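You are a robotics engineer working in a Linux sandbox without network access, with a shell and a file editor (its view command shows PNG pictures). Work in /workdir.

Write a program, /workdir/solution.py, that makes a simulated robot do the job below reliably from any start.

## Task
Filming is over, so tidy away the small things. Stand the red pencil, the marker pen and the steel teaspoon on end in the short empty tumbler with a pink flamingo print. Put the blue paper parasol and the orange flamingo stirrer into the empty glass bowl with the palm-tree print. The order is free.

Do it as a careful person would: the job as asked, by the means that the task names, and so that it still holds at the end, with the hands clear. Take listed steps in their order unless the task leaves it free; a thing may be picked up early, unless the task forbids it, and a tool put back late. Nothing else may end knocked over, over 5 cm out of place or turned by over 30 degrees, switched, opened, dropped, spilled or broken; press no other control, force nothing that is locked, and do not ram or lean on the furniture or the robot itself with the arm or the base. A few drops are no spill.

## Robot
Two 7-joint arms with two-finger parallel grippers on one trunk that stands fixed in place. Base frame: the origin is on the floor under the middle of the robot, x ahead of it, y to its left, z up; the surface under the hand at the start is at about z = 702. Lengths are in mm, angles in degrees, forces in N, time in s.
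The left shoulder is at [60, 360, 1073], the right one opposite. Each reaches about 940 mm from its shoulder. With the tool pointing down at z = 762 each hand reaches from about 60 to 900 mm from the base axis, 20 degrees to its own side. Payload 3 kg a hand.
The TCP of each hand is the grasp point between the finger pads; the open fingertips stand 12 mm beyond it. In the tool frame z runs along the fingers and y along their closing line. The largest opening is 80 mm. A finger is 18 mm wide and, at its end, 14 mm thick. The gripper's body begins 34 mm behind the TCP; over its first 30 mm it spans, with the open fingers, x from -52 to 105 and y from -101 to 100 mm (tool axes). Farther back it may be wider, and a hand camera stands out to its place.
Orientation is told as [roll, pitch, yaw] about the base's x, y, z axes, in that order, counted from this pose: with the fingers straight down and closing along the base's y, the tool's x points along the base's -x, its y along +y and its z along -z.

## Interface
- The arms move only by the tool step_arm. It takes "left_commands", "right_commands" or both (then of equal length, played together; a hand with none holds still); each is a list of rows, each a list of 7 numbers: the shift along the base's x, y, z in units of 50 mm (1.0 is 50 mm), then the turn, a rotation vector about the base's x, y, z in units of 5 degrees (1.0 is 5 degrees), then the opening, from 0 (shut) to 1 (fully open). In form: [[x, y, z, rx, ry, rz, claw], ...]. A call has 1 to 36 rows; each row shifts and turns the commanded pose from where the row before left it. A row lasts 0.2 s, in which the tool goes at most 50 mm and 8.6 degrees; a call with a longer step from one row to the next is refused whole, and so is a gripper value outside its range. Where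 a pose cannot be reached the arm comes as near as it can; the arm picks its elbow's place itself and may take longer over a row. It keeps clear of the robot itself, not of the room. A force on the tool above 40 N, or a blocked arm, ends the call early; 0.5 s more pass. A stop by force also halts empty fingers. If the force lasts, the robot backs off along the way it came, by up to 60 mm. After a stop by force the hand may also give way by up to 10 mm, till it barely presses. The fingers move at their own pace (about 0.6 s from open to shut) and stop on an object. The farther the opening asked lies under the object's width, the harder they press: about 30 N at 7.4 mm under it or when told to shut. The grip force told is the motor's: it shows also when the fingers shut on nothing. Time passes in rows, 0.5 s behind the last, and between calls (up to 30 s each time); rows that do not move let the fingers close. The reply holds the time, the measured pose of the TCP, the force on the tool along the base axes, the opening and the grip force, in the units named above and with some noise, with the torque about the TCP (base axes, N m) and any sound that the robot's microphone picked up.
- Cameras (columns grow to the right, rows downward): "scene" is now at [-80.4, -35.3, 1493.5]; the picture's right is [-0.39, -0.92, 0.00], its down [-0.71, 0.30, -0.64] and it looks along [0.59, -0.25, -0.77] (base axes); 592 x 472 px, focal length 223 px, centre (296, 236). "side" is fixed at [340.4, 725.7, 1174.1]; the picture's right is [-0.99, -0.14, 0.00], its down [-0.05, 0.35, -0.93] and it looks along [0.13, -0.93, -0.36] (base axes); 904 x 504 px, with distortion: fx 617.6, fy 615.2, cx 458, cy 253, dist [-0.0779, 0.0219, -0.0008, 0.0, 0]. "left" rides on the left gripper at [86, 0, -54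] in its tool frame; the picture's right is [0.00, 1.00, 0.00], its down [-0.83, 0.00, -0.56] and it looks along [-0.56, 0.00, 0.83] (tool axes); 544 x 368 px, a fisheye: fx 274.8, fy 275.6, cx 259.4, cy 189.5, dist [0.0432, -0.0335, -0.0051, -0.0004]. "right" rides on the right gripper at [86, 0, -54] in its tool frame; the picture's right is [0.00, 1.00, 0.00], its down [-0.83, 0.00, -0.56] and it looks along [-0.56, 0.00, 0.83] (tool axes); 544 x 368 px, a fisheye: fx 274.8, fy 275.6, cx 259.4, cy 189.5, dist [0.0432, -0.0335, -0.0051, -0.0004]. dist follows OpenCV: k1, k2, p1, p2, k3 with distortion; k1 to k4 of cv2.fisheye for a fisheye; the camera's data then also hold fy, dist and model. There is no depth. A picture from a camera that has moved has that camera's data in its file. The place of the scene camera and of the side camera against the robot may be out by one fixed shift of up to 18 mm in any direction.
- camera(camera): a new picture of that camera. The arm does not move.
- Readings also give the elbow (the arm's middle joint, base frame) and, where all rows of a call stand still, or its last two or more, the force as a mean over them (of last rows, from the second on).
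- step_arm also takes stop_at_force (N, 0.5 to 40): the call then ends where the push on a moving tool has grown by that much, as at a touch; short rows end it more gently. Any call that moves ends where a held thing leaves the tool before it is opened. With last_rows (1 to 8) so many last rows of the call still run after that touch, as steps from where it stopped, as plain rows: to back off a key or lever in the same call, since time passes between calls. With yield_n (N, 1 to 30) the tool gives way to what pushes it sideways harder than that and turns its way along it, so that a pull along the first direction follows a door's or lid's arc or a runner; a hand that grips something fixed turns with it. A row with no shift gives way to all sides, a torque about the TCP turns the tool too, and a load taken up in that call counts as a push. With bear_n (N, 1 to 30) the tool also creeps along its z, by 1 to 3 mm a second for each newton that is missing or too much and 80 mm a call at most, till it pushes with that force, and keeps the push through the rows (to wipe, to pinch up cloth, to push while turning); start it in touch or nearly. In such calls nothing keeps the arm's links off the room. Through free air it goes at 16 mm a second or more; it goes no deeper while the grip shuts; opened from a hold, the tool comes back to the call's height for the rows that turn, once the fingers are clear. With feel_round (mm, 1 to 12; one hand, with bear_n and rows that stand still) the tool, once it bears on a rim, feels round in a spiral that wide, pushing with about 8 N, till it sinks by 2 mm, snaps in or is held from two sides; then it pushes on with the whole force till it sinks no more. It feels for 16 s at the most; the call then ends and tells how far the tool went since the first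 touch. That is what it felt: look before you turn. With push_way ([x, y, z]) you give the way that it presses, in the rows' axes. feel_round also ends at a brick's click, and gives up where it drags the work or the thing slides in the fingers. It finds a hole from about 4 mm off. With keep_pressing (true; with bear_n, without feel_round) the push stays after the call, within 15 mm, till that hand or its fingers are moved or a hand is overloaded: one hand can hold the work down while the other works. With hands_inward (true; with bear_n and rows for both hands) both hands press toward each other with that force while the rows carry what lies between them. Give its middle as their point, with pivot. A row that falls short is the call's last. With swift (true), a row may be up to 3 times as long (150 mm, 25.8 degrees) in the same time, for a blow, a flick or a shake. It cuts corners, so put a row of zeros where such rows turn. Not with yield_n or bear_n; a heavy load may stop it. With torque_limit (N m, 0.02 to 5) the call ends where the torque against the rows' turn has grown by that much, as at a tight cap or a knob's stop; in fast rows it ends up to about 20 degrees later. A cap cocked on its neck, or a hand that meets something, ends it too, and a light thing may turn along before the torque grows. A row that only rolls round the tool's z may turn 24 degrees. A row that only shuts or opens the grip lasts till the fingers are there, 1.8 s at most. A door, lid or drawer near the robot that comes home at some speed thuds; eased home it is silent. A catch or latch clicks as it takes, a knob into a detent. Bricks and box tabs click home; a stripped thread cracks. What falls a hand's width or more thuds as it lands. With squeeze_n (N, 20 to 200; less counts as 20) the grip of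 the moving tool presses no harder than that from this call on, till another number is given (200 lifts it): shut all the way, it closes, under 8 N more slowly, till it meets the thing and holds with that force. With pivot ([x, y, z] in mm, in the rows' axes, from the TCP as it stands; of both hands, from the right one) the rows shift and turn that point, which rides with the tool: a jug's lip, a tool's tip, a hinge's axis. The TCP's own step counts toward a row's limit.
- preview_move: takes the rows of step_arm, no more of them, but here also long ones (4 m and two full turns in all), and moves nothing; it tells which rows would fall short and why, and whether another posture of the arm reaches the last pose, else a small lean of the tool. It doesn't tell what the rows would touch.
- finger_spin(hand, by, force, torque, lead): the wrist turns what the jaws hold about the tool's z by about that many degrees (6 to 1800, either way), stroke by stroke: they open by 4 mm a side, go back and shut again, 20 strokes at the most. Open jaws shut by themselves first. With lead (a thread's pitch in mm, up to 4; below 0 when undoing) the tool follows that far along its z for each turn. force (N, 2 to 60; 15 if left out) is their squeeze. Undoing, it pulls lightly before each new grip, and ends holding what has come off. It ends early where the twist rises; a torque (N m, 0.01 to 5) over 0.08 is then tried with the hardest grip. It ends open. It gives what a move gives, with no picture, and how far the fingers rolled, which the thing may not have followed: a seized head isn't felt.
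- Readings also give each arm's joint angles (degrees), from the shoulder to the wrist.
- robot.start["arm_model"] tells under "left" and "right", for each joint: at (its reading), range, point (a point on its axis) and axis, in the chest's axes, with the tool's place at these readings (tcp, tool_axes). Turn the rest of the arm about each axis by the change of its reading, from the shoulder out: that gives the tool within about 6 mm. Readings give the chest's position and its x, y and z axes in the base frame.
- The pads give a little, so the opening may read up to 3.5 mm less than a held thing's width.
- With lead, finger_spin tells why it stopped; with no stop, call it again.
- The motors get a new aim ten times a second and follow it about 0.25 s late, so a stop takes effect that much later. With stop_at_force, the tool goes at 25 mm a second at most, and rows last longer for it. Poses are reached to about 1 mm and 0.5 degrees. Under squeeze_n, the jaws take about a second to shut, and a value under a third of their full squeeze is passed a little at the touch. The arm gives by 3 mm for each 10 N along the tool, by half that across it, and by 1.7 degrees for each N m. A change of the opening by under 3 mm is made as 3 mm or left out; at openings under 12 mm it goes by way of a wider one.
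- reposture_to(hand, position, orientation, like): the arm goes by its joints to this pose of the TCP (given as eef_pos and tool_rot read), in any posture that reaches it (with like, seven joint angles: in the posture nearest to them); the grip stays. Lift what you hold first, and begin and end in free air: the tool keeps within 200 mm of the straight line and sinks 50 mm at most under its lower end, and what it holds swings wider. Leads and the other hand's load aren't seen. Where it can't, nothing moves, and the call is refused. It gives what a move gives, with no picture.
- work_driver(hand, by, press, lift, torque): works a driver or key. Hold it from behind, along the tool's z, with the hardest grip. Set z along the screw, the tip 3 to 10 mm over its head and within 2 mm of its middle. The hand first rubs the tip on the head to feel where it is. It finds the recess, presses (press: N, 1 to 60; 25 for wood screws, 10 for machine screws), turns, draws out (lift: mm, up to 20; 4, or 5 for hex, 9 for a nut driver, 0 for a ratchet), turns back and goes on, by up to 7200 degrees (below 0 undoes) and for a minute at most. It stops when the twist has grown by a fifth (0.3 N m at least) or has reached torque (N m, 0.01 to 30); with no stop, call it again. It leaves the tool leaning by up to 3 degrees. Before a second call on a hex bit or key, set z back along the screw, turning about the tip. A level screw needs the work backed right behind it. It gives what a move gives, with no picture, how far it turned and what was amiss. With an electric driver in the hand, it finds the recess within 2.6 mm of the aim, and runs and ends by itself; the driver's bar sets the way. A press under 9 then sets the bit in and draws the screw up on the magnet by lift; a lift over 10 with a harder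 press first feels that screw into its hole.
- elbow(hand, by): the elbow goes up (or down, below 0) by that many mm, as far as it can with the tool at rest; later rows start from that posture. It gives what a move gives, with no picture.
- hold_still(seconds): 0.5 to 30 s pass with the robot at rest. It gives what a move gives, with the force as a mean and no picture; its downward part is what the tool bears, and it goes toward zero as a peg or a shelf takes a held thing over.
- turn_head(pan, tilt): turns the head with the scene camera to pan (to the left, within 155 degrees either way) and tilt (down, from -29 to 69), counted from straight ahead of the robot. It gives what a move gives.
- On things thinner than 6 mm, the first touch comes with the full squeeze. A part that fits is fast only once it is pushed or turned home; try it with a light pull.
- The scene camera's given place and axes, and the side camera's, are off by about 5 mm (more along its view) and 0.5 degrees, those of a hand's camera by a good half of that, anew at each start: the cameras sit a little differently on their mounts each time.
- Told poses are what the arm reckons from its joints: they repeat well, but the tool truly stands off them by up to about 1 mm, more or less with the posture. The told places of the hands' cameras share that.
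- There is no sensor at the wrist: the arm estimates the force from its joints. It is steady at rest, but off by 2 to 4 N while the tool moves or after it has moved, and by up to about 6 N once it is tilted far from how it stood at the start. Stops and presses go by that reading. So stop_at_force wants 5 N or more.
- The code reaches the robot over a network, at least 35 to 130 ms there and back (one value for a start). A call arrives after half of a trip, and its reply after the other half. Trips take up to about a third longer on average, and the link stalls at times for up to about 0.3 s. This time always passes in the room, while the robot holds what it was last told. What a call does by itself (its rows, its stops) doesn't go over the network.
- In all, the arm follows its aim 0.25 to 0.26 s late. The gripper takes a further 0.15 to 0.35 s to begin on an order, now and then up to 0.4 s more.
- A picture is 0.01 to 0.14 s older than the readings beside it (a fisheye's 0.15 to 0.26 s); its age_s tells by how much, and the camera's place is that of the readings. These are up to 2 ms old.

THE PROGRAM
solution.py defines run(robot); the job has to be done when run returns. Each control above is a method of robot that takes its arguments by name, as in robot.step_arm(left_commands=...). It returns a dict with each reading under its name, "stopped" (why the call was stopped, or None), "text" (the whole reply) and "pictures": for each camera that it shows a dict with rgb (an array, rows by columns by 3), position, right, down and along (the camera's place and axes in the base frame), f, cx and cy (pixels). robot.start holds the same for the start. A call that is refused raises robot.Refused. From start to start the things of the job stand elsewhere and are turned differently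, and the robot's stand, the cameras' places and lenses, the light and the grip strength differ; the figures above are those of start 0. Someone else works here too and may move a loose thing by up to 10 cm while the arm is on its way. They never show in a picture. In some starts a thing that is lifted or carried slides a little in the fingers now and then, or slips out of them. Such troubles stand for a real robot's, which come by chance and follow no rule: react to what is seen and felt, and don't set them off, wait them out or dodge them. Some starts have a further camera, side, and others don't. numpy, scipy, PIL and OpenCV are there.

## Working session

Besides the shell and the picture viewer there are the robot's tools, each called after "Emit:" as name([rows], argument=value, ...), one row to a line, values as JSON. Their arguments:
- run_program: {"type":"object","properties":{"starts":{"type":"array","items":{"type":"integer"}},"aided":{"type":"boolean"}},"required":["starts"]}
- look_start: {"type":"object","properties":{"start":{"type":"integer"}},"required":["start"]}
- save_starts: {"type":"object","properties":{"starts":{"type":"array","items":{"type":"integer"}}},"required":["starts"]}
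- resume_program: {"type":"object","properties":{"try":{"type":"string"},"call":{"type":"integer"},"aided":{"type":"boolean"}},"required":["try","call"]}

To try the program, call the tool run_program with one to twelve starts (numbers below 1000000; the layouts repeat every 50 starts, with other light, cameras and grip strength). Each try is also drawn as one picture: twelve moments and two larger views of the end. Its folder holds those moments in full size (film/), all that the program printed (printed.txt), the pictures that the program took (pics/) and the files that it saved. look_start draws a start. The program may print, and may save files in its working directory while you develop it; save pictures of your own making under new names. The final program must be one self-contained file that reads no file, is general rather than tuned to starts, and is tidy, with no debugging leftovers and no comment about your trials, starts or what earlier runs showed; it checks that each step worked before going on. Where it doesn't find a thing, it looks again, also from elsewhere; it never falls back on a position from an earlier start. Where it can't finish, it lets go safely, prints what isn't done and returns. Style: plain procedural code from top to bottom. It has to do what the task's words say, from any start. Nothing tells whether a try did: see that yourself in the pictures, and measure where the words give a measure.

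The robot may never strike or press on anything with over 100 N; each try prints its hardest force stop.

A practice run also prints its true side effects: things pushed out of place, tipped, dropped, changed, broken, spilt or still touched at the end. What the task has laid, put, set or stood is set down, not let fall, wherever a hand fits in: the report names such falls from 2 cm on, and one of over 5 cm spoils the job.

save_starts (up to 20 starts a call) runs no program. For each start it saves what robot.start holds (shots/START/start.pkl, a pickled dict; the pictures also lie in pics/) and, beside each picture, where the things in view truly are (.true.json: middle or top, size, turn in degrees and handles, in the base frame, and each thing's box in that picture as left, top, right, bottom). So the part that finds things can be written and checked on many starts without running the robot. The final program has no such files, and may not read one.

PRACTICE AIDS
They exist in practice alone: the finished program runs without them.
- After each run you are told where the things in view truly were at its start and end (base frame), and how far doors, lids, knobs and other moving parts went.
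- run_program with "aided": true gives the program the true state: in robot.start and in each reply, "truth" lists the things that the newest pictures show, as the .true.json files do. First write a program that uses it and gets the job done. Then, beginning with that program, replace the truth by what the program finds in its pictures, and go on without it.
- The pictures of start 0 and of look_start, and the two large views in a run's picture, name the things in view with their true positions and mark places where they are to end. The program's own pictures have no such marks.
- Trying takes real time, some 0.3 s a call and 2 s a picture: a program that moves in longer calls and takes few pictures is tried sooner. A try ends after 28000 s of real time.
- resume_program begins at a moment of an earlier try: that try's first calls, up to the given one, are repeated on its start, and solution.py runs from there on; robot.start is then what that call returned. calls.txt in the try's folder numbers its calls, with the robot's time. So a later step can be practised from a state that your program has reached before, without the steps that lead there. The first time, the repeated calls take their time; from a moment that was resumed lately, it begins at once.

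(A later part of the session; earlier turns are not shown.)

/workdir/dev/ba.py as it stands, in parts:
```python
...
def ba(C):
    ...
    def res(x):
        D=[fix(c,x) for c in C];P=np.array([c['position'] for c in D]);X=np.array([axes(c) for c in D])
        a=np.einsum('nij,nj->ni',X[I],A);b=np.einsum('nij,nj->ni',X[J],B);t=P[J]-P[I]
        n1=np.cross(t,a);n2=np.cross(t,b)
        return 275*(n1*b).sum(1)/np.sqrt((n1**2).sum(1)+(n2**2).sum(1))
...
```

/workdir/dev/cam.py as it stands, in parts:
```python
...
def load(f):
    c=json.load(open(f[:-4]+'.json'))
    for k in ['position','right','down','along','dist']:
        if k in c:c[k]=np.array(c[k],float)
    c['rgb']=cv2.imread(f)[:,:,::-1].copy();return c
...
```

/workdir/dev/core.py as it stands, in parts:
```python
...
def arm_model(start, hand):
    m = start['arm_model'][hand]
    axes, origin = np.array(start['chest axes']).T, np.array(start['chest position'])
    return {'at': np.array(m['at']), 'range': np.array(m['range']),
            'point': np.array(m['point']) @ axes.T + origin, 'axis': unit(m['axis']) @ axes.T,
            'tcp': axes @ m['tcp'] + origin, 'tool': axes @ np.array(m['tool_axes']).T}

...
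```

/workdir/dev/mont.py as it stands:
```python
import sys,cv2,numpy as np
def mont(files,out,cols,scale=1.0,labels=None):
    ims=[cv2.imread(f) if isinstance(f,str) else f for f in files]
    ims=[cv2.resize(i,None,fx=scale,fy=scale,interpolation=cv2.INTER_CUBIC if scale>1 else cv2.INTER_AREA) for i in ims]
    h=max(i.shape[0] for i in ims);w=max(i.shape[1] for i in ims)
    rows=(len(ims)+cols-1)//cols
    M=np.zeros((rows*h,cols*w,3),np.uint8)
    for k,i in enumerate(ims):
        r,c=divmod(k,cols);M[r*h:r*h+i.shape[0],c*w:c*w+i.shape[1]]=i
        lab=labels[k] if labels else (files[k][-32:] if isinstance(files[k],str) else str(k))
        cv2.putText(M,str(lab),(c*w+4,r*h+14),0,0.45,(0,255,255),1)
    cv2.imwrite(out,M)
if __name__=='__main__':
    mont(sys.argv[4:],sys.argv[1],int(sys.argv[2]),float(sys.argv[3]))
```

```bash
cd /workdir && mkdir -p src && cat > src/20_cameras.py <<'E'
# ---------------------------------------------------------------- cameras

def make_view(picture, hand):
    """A hand camera's picture with its lens, its place and the colour maps that the searches use."""
    u, _, v = np.linalg.svd(np.array([picture['right'], picture['down'], picture['along']]).T)
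    rgb = np.asarray(picture['rgb'])[:, :, :3].astype(np.uint8)
    r, g, b = np.log(cv2.GaussianBlur(rgb.astype(np.float32), (0, 0), 0.6) + 6).transpose(2, 0, 1)
    rows, columns = np.indices(r.shape)
    across, down = (columns - picture['cx']) / picture['f'], (rows - picture['cy']) / picture['fy']
    clear = (np.hypot(across, down) < 0.98) & (down < 0.25)
    warm, cool, light = r - g, b - g, (r + g + b) / 3
    wood = clear & (warm > 0.15) & (warm < 0.55) & (cool < -0.2) & (cool > -0.7)
    if wood.sum() > 3000:
        warm = warm - (np.median(warm[wood]) - 0.33) / 2
        cool = cool - (np.median(cool[wood]) + 0.42) / 2
    maps = {'light': light,
            'red': ramp(warm, 0.5, 0.85),
            'grey': ramp(warm - cool, 0.6, 0.2) * ramp(warm, -0.5, -0.2),
            'blue': ramp(cool - warm, 0.1, 0.9),
            'pink': ramp(warm, 0.3, 0.5) * ramp(cool, -0.2, 0.0),
            'green': ramp(warm, 0.15, -0.05) * ramp(cool, -0.15, -0.35)}
    view = {name: np.where(clear, m, np.nan).astype(np.float32) for name, m in maps.items()}
    view.update(hand=hand, rgb=rgb, clear=clear, told=(np.array(picture['position'], float), u @ v),
                focal=np.array([picture['f'], picture['fy']]), centre=np.array([picture['cx'], picture['cy']]),
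                dist=np.array(picture['dist']))
    return mounted(view, np.zeros(6))


def mounted(view, error):
    """Puts the view where the camera truly sits; error is a shift and a turn in the camera's axes."""
    position, axes = view['told']
    view['position'], view['axes'] = position + axes @ error[:3], axes @ rotation(error[3:])
    return view


def lens_factor(view, angle):
    k, a2 = view['dist'], angle * angle
    return 1 + a2 * (k[0] + a2 * (k[1] + a2 * (k[2] + a2 * k[3])))


def project(view, points):
    local = (points - view['position']) @ view['axes']
    off = np.hypot(local[..., 0], local[..., 1]) + 1e-9
    angle = np.minimum(np.arctan2(off, local[..., 2]), 1.3)
    return view['centre'] + view['focal'] * local[..., :2] * (angle * lens_factor(view, angle) / off)[..., None]


def local_rays(view, pixels):
    flat = (pixels - view['centre']) / view['focal']
    off = np.linalg.norm(flat, axis=-1, keepdims=True) + 1e-9
    angle = off
    for _ in range(8):
        angle = off / lens_factor(view, angle)
    return np.concatenate([flat / off * np.sin(angle), np.cos(angle)], -1)


def sample(view, points, *names):
    """The named maps' values where the points show in the view; NaN where they don't."""
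    pixels = project(view, points).astype(np.float32).reshape(len(points), -1, 2)
    return [cv2.remap(view[name], pixels, None, cv2.INTER_LINEAR, borderValue=np.nan).reshape(points.shape[:-1])
            for name in names]


def match_views(views):
    """Matching spots between all pairs of views: both views' numbers and both rays in camera axes."""
    sift = cv2.SIFT_create(contrastThreshold=0.015, enable_precise_upscale=True)
    spots = []
    for view in views:
        keys, codes = sift.detectAndCompute(cv2.cvtColor(view['rgb'], cv2.COLOR_RGB2GRAY), view['clear'].astype(np.uint8))
        spots.append((local_rays(view, np.array([key.pt for key in keys]).reshape(-1, 2)), codes))
    matches = []
    for i, j in itertools.combinations(range(len(views)), 2):
        if min(len(spots[i][0]), len(spots[j][0])) > 2 and norm(views[i]['told'][0] - views[j]['told'][0]) > 50:
            matches += [(i, j, spots[i][0][a.queryIdx], spots[j][0][a.trainIdx])
                        for a, b in cv2.BFMatcher().knnMatch(spots[i][1], spots[j][1], k=2) if a.distance < 0.75 * b.distance]
    return [np.array(column) for column in zip(*matches)]


def calibrate(views):
    """Finds each camera's mounting error, as the one at which matching rays meet, and the table's height."""
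    first, second, rays1, rays2 = match_views(views)

    def rays(errors):
        for view in views:
            mounted(view, errors.reshape(2, 6)[HANDS.index(view['hand'])])
        places, axes = np.array([v['position'] for v in views]), np.array([v['axes'] for v in views])
        return (places[first], places[second] - places[first],
                np.einsum('nij,nj->ni', axes[first], rays1), np.einsum('nij,nj->ni', axes[second], rays2))

    def misses(errors):
        _, base, a, b = rays(errors)
        normal1, normal2 = np.cross(base, a), np.cross(base, b)
        miss = 275 * dot(normal1, b) / np.hypot(norm(normal1), norm(normal2))
        return np.concatenate([miss, errors * np.tile([0.1, 0.1, 0.1, 1, 1, 1], 2)])

    errors = np.zeros(12)
    for scale in (3, 1, 0.4):
        errors = least_squares(misses, errors, loss='cauchy', f_scale=scale).x
    good = np.abs(misses(errors)[:-12]) < 1
    origin, base, a, b = rays(errors)
    square = np.cross(a, b)
    heights = (origin[:, 2] + a[:, 2] * dot(np.cross(base, b), square) / dot(square, square))[good]
    heights = heights[np.abs(heights - NOMINAL_TABLE) < 40]
    level = heights[np.argmax((np.abs(heights[:, None] - heights) < 1.5).sum(1))]
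    return dict(zip(HANDS, errors.reshape(2, 6))), float(np.median(heights[np.abs(heights - level) < 3]))
E
cat > src/00_head.py <<'E'
import itertools
import warnings

import cv2
import numpy as np
from scipy import ndimage
from scipy.optimize import least_squares
from scipy.spatial.transform import Rotation

HANDS = ('left', 'right')
NOMINAL_TABLE = 702.
UP = np.array([0., 0., 1.])
TOOL_DOWN = np.diag([-1., 1., -1.])


# ---------------------------------------------------------------- geometry

def dot(a, b):
    return np.sum(a * b, -1)


def norm(v):
    return np.linalg.norm(v, axis=-1)


def unit(v):
    v = np.asarray(v, float)
    return v / np.maximum(norm(v), 1e-9)[..., None]


def ramp(value, zero, one):
    return np.clip((value - zero) / (one - zero), 0, 1)


def rotation(vector):
    return Rotation.from_rotvec(vector, degrees=True).as_matrix()


def rotation_vector(matrix):
    return Rotation.from_matrix(matrix).as_rotvec(degrees=True)


def direction(azimuth, lean=90.):
    """The unit vector that leans from straight up toward the azimuth."""
    azimuth, lean = np.broadcast_arrays(np.radians(azimuth), np.radians(lean))
    return np.stack([np.cos(azimuth) * np.sin(lean), np.sin(azimuth) * np.sin(lean), np.cos(lean)], -1)


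def azimuth_of(v):
    return np.degrees(np.arctan2(v[..., 1], v[..., 0]))


def lean_of(v):
    return np.degrees(np.arccos(np.clip(unit(v)[..., 2], -1, 1)))


def frame(z, x):
    """Axes with this z, and with x as near to the given one as it can be."""
    z = unit(z)
    x, z = np.broadcast_arrays(unit(x - z * dot(x, z)[..., None]), z)
    return np.stack([x, np.cross(z, x), z], -1)


def tool_pose(azimuth, tilt, spin=0.):
    """Fingers tilted from straight down toward the azimuth; at spin 180 the camera is on that side."""
    azimuth, tilt, spin = np.broadcast_arrays(*[np.asarray(a, float) for a in (azimuth, tilt, spin)])
    return Rotation.from_euler('ZYZ', np.stack([azimuth, 180 - tilt, spin], -1), degrees=True).as_matrix()


def combinations(*choices):
    return np.array(list(itertools.product(*choices)), float).T


def climb(score, start, spread, rounds=9, count=160):
    """Maximises a score that takes rows of parameters, by sampling ever closer round the best ones."""
    random = np.random.default_rng(0)
    best, spread = np.array(start, float), np.array(spread, float)
    middle = best
    for _ in range(rounds):
        tried = np.vstack([best, middle, middle + spread * random.standard_normal((count, len(best)))])
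        scores = np.nan_to_num(score(tried), nan=-9)
        top = tried[np.argsort(-scores)[:count // 10]]
        best, middle, spread = top[0], top.mean(0), 0.25 * spread + 0.85 * top.std(0)
    return best, float(scores.max())
E
cat > dev/ld.py <<'E'
import glob,pickle,sys,time,numpy as np,os
np.set_printoptions(precision=2,suppress=True,linewidth=200)
sys.path.insert(0,'/workdir/dev')
from mont import mont
for f in sorted(glob.glob('/workdir/src/*.py')): exec(compile(open(f).read(),f,'exec'))
warnings.simplefilter('ignore')
def truth_of(t):
    T={}
    for x in t:
        if x['name']=='flamingo tumbler' and x['centre'][0]>900: continue
        T[x['name']]=x
    return T
def surveys(only=None):
    for f in sorted(glob.glob('/workdir/runs/00[78]_*/survey.pkl')):
        n=int(f.split('start')[1].split('/')[0])
        if only and n not in only: continue
        v,t,s=pickle.load(open(f,'rb'))
        views=[make_view(c,h) for h,c in v]
        cf=f[:-4]+'_cal.pkl'
        if os.path.exists(cf):
            e,z=pickle.load(open(cf,'rb'))
            for w in views: mounted(w,e[w['hand']])
        else:
            t0=time.time();e,z=calibrate(views);print(n,e,z,time.time()-t0);pickle.dump((e,z),open(cf,'wb'))
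        yield n,views,z,truth_of(t),s
E
python3 - <<'E'
import sys;sys.path.insert(0,'dev')
from ld import *
for x in surveys(): pass
E
```

```text
21 {'left': array([-1.62,  2.85, -1.55, -0.08, -0.14, -0.27]), 'right': array([ 0.16,  0.28, -0.41,  0.01, -0.05,  0.15])} 702.2788718583226 1.808638095855713
3 {'left': array([ 1.68,  4.19,  2.11,  0.4 ,  0.1 , -0.22]), 'right': array([ 0.17, -0.79, -1.42, -0.12, -0.01,  0.04])} 703.0697544951886 1.994277000427246
0 {'left': array([-0.47,  0.93,  3.94,  0.13,  0.19,  0.04]), 'right': array([ 1.2 ,  1.69, -6.55, -0.07,  0.42, -0.15])} 702.6852089370444 1.5988352298736572
14 {'left': array([ 2.64, -0.02,  3.04, -0.34, -0.06,  0.06]), 'right': array([ 1.84,  1.46, -2.06,  0.08,  0.19, -0.03])} 701.1273082950676 1.4901721477508545
15 {'left': array([ 0.93,  3.35,  3.29,  0.21,  0.15, -0.15]), 'right': array([ 3.13,  3.99,  3.95,  0.07,  0.44, -0.17])} 702.93140403523 2.014993190765381
19 {'left': array([-3.68, -1.67,  3.42, -0.31, -0.02, -0.1 ]), 'right': array([-2.27,  0.53, -7.33,  0.32,  0.4 ,  0.11])} 701.4984406291876 2.0011143684387207
26 {'left': array([ 2.45, -0.53, -3.03, -0.11,  0.29,  0.34]), 'right': array([-0.92,  1.25,  3.11,  0.41,  0.04, -0.08])} 701.1029770927905 1.6672883033752441
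28 {'left': array([-0.48,  1.24,  1.21, -0.18,  0.14,  0.44]), 'right': array([-1.63,  2.49, -1.47, -0.44,  0.03,  0.41])} 702.7723815473739 2.0959718227386475
7 {'left': array([ 1.13, -0.79, -1.01, -0.06,  0.29,  0.26]), 'right': array([-1.  , -0.1 , -2.87,  0.04,  0.  , -0.18])} 704.7770907010786 1.614443302154541
9 {'left': array([ 1.25,  2.98,  6.16,  0.42, -0.17,  0.09]), 'right': array([ 4.41, -1.28,  3.74, -0.02, -0.12,  0.24])} 701.682128343565 2.259284019470215
```

```bash
cd /workdir && python3 - <<'E'
s=open('src/20_cameras.py').read()
i=s.index('def calibrate(views):')
s=s[:i]+'''def calibrate(views):
    """Finds each camera's mounting error, as the one at which matching rays meet, and the table's height."""
    first, second, rays1, rays2 = match_views(views)

    def meet(errors):
        for view in views:
            mounted(view, errors.reshape(2, 6)[HANDS.index(view['hand'])])
        places, axes = np.array([v['position'] for v in views]), np.array([v['axes'] for v in views])
        a, b = np.einsum('nij,nj->ni', axes[first], rays1), np.einsum('nij,nj->ni', axes[second], rays2)
        base, square = places[second] - places[first], np.cross(a, b)
        normal1, normal2 = np.cross(base, a), np.cross(base, b)
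        return (275 * dot(normal1, b) / np.hypot(norm(normal1), norm(normal2)),
                places[first, 2] + a[:, 2] * dot(normal2, square) / dot(square, square))

    def misses(errors):
        apart, heights = meet(errors)
        return np.concatenate([apart, 0.3 * (heights[on_table] - table), errors * np.tile([0.1, 0.1, 0.1, 1, 1, 1], 2)])

    errors, table, on_table = np.zeros(12), NOMINAL_TABLE, []
    for scale in (3, 1, 0.4):
        errors = least_squares(misses, errors, loss='cauchy', f_scale=scale).x
    apart, heights = meet(errors)
    near = heights[(np.abs(apart) < 1) & (np.abs(heights - table) < 40)]
    level = near[np.argmax((np.abs(near[:, None] - near) < 1.5).sum(1))]
    table = table if abs(level - table) < 6 else level
    on_table = (np.abs(apart) < 1) & (np.abs(heights - level) < 3)
    errors = least_squares(misses, errors, loss='cauchy', f_scale=0.4).x
    meet(errors)
    return dict(zip(HANDS, errors.reshape(2, 6))), float(table)
'''
open('src/20_cameras.py','w').write(s)
E
rm runs/*/survey_cal.pkl
cat > src/30_see.py <<'E'
# ---------------------------------------------------------------- seeing the table

def plan_grid(low, high, step, height):
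    x, y = np.meshgrid(np.arange(low[0], high[0], step), np.arange(low[1], high[1], step), indexing='ij')
    return np.stack([x, y, np.full_like(x, height, float)], -1)


def nearness(view, points):
    """A view's say about these points: more from close by and from above."""
    away = view['position'] - points
    return np.clip(away[..., 2], 1, None) / (norm(away) + 50) ** 3


def weighted_median(values, weights):
    values, weights = np.array(values), np.where(np.isnan(values), 0, weights)
    order = np.argsort(values, 0)
    total = np.cumsum(np.take_along_axis(weights, order, 0), 0)
    middle = np.take_along_axis(order, np.argmax(total >= total[-1] / 2, 0)[None], 0)
    return np.take_along_axis(values, middle, 0)[0]


def from_above(views, grid):
    """Maps of a level plane. What stands off the plane differs between the views and is voted down."""
    layers, weights = [], []
    for view in views:
        light, red, grey = sample(view, grid, 'light', 'red', 'grey')
        seen = ~np.isnan(light)
        if seen.any():
            coded = np.where(seen, light, np.median(light[seen])) * 45
            light = light - cv2.medianBlur(coded.astype(np.uint8), 35) / 45
            layers.append([red, grey, grey * ramp(light, 0, 0.35), ramp(light, -0.3, -0.9) * (0.5 + grey / 2)])
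            weights.append(nearness(view, grid))
    return {name: np.nan_to_num(weighted_median([layer[i] for layer in layers], weights)).astype(np.float32)
            for i, name in enumerate(('red', 'grey', 'white', 'black'))}
E
python3 - <<'E'
import sys;sys.path.insert(0,'dev')
from ld import *
ims=[]
for n,views,z,T,s in surveys():
    if n in (14,3,9,21):
        t0=time.time();g=plan_grid((150,-450),(1020,420),2.,z+6);m=from_above(views,g);print(time.time()-t0)
        a=np.dstack([m['grey'],m['white'],m['red']]);b=np.dstack([m['black']]*3)
        ims+=[(a*255).astype(np.uint8)[::-1,::-1],(b*255).astype(np.uint8)[::-1,::-1]]
mont(ims,'view/a.png',4,1)
E
```

```text
21 {'left': array([-1.5 ,  2.27, -1.47, -0.15, -0.15, -0.27]), 'right': array([-0.15, -0.03, -0.29, -0.02, -0.01,  0.17])} 702.0 1.8316457271575928
0.9961388111114502
3 {'left': array([ 1.59,  3.74,  2.69,  0.39,  0.1 , -0.21]), 'right': array([ 0.09, -0.89, -0.8 , -0.08, -0.  ,  0.01])} 702.0 2.068824052810669
0.7685115337371826
0 {'left': array([-0.28,  0.97,  4.16,  0.16,  0.17,  0.05]), 'right': array([ 0.88,  1.65, -5.94, -0.04,  0.46, -0.15])} 702.0 1.635910987854004
14 {'left': array([ 2.85,  0.33,  2.49, -0.36, -0.08,  0.07]), 'right': array([ 2.21,  1.37, -2.51,  0.03,  0.15, -0.02])} 702.0 1.5412108898162842
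0.6989386081695557
15 {'left': array([ 1.51,  1.73,  3.63,  0.03,  0.08, -0.14]), 'right': array([ 4.09,  3.44,  4.24,  0.05,  0.3 , -0.18])} 702.0 2.072127103805542
19 {'left': array([-3.9 , -1.77,  3.04, -0.35, -0.01, -0.12]), 'right': array([-2.12,  0.24, -7.56,  0.27,  0.39,  0.13])} 702.0 2.012723445892334
26 {'left': array([ 2.43, -0.54, -3.41, -0.15,  0.29,  0.29]), 'right': array([-0.74,  1.11,  2.71,  0.34,  0.01, -0.08])} 702.0 1.6341519355773926
28 {'left': array([-0.28,  0.74,  1.88, -0.21,  0.1 ,  0.45]), 'right': array([-1.67,  2.67, -1.37, -0.38,  0.03,  0.41])} 702.0 1.9648423194885254
7 {'left': array([ 1.1 , -1.49,  0.52, -0.01,  0.3 ,  0.29]), 'right': array([-1.84, -0.78, -1.8 ,  0.05,  0.13, -0.13])} 702.0 1.6988060474395752
9 {'left': array([ 1.33,  3.13,  6.07,  0.4 , -0.19,  0.  ]), 'right': array([ 4.13, -1.15,  3.97,  0.01, -0.09,  0.24])} 702.0 2.3963522911071777
0.6735842227935791
```

View /workdir/view/a.png

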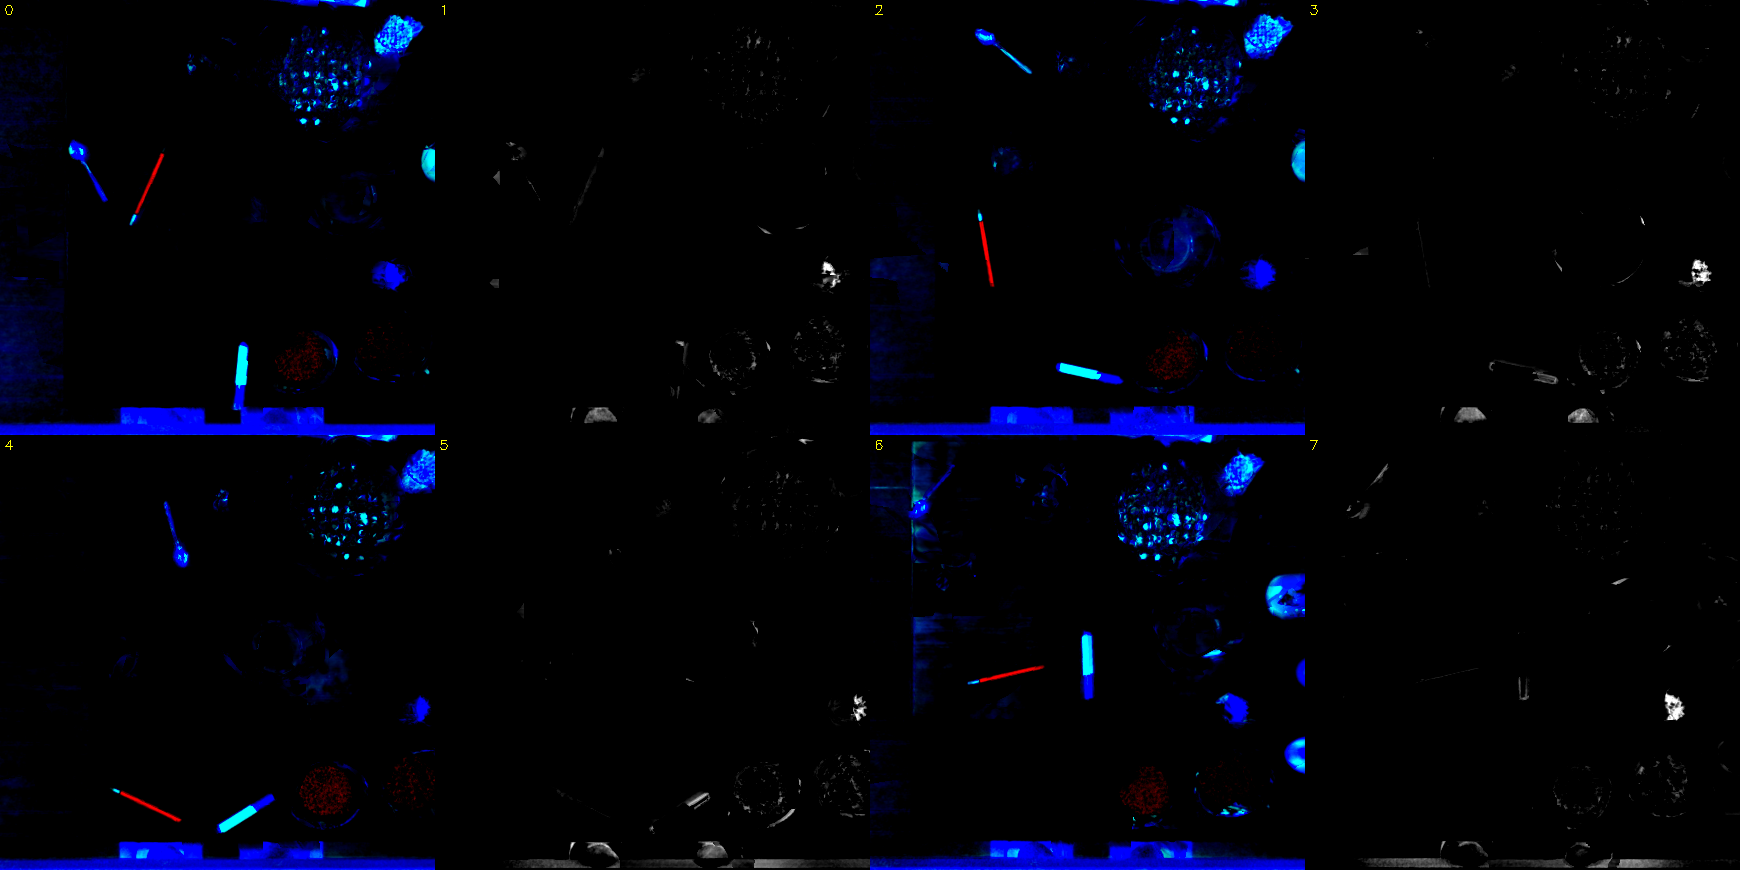

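```bash
cd /workdir && python3 - <<'E'
import sys;sys.path.insert(0,'dev')
from ld import *
ims=[]
for n,views,z,T,s in surveys((14,19,28,26)):
    for name in ('pencil','marker pen','teaspoon'):
        t=T[name];c=np.array(t['centre']);d=direction(t['yaw']);l=np.cross(UP,d)
        S,W=np.meshgrid(np.arange(-100,100,.4),np.arange(-25,25,.4));P=c+S[...,None]*d+W[...,None]*l
        v=max([v for v in views if not np.isnan(sample(v,P[::8,::8],'red')[0]).any()],key=lambda v:nearness(v,c))
        im=cv2.remap(v['rgb'],project(v,P).astype(np.float32),None,cv2.INTER_CUBIC)[:,:,::-1].copy()
        for k in range(0,500,25): im[-6-(k%125==0)*6:,k]=(0,255,0)
        ims.append(im)
mont(ims,'view/a.png',3,1)
E
ls runs/005_start1/pics runs/006_start1/pics runs/004_start1/pics | grep -v json | tr '\n' ' '
```

```text
runs/004_start1/pics: 000_left.png 000_right.png 000_scene.png 000_side.png 005_left.png 010_left.png 014_left.png 019_left.png 024_left.png 025_side.png 028_left.png 030_side.png 033_left.png 034_side.png 037_left.png 039_side.png 042_left.png 043_side.png 047_left.png 048_side.png 052_left.png 053_side.png 056_left.png 057_side.png  runs/005_start1/pics: 000_left.png 000_right.png 000_scene.png 000_side.png 016_left.png 018_left.png 020_left.png 021_side.png 024_left.png 025_side.png 027_left.png 028_side.png 031_left.png 032_side.png 034_left.png 035_side.png 039_left.png 040_side.png 042_left.png 043_side.png 045_left.png 046_side.png 049_left.png 050_side.png 052_left.png 053_side.png 055_left.png 056_side.png 059_left.png 060_side.png 062_left.png 063_side.png  runs/006_start1/pics: 000_left.png 000_right.png 000_scene.png 000_side.png 004_left.png 010_left.png 011_side.png 014_left.png 015_right.png 018_left.png 019_right.png 024_right.png 025_side.png 028_left.png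 034_left.png 035_side.png 038_left.png 039_right.png 044_left.png 045_right.png 050_right.png 051_side.png 054_left.png 060_left.png 061_side.png 064_left.png 065_right.png 069_left.png 070_right.png 075_right.png 076_side.png 079_left.png 
```

View /workdir/view/a.png

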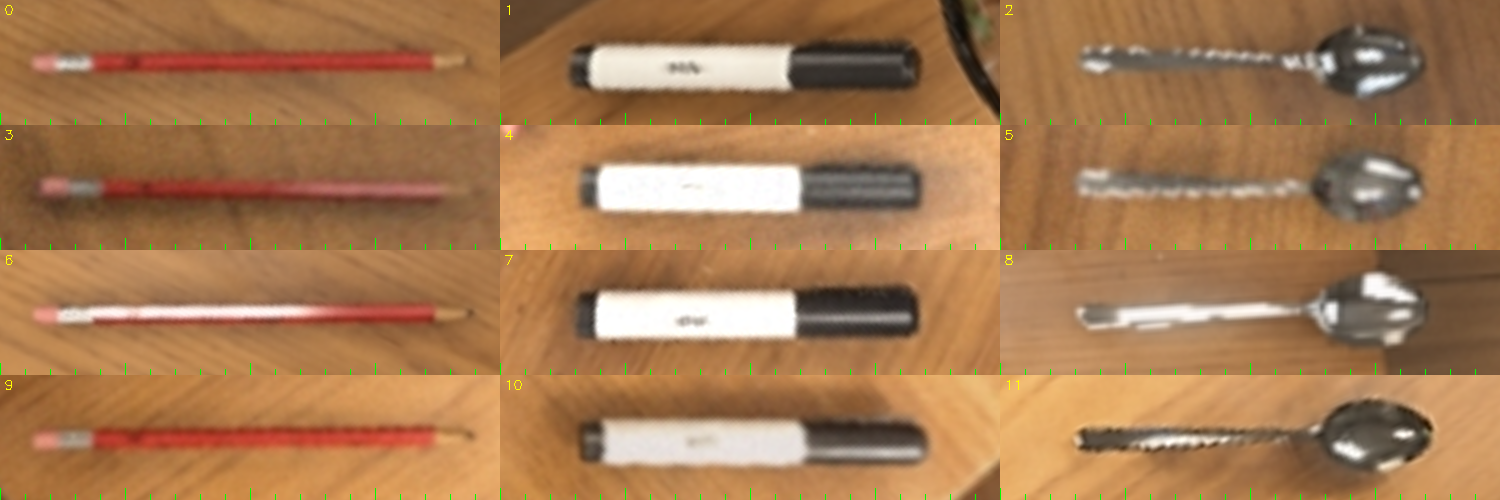

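```bash
cd /workdir && p=runs/005_start1/pics; python3 dev/mont.py view/a.png 3 1 $p/018_left.png $p/020_left.png $p/024_left.png $p/031_left.png $p/034_left.png $p/039_left.png $p/042_left.png $p/045_left.png $p/049_left.png $p/052_left.png $p/055_left.png $p/062_left.png
```

```text
(no output)
```

View /workdir/view/a.png

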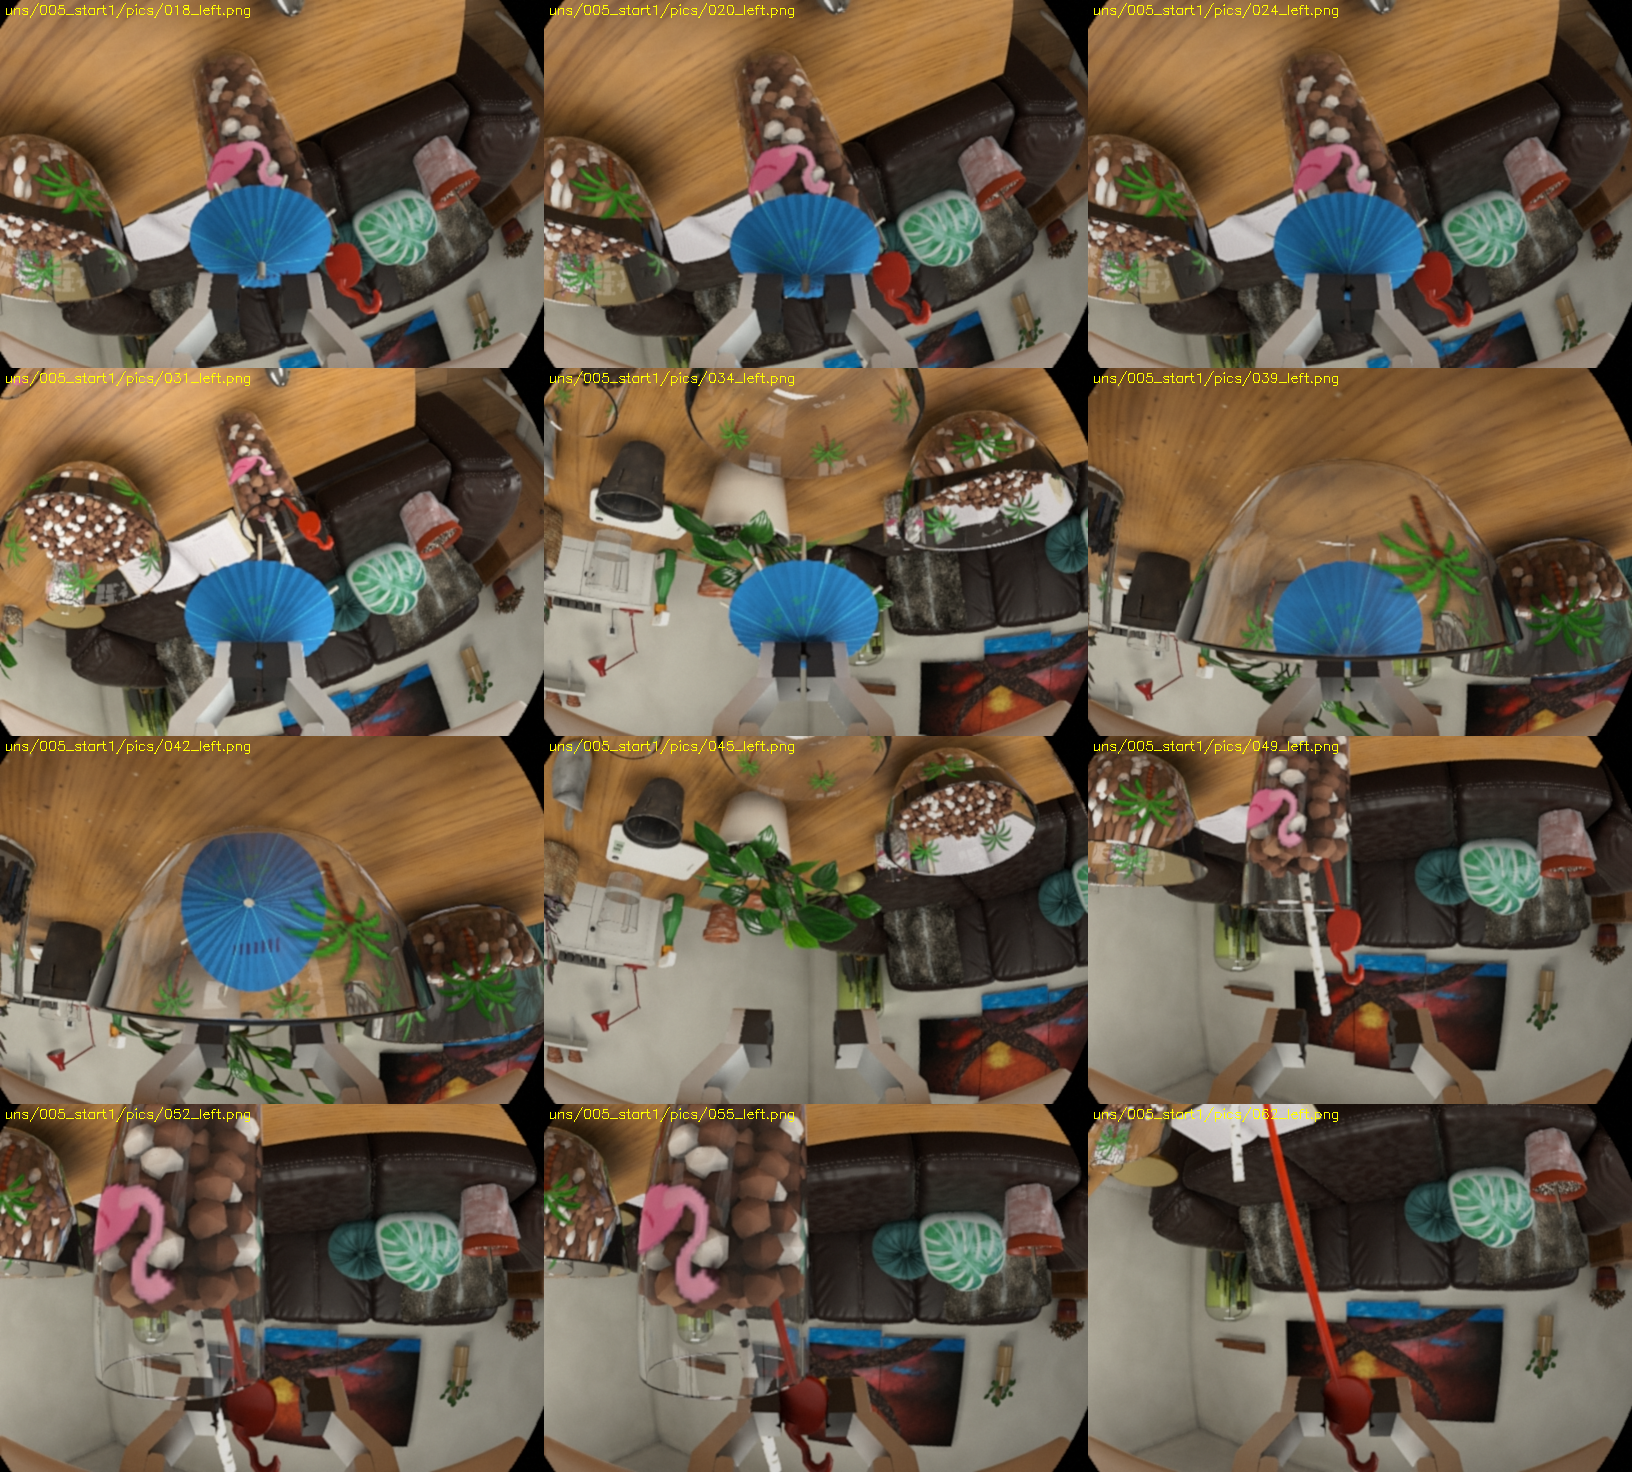

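```bash
cd /workdir && python3 - <<'E'
import sys;sys.path.insert(0,'dev')
from ld import *
import cam
C=[cam.load(f) for f in sorted(glob.glob('runs/005_start1/pics/*left.png'))]
C4=[cam.load(f) for f in sorted(glob.glob('runs/004_start1/pics/*left.png'))]
V=[make_view(c,'left') for c in C4[:2]+C4[5:]]
e,z=calibrate(V);print(e,z)
pickle.dump(e,open('dev/cal1.pkl','wb'))
ims=[]
d=unit([0.02,0.27,0.96]);u=unit(np.cross(d,[1,0,0]));c=np.array([891,47,875.5])
for v in [mounted(make_view(cam.load('runs/005_start1/pics/%s_left.png'%k),'left'),e['left']) for k in ('031','049')]+V[2:]:
    U,S=np.meshgrid(np.arange(-25,25,.2),np.arange(40,-50,-.2));P=c+S[...,None]*d+U[...,None]*u
    im=cv2.remap(v['rgb'],project(v,P).astype(np.float32),None,cv2.INTER_CUBIC)[:,:,::-1].copy()
    im[::50,::4]=(0,255,0);im[::4,25::50]=(0,255,0);ims.append(im);print(unit(v['position']-c),norm(v['position']-c))
mont(ims,'view/a.png',6,1)
E
```

```text
{'left': array([ 0.24, -2.52, -1.34, -0.1 ,  0.07, -0.13]), 'right': array([0., 0., 0., 0., 0., 0.])} 702.0
[-0.84 -0.03  0.54] 241.71047225043242
[-0.93  0.37 -0.  ] 153.35051853663532
[-0.88 -0.22  0.42] 431.1594685241532
[-0.75 -0.48  0.46] 389.5853697501044
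[-0.71 -0.5   0.5 ] 355.28235645072436
[-0.71 -0.5   0.5 ] 355.2821489979696
[-0.93  0.02  0.38] 383.78068337260714
[-0.76 -0.27  0.59] 314.44067447460867
[-0.96 -0.1   0.26] 499.41314010769594
[-0.89 -0.12  0.43] 383.4057077817502
```

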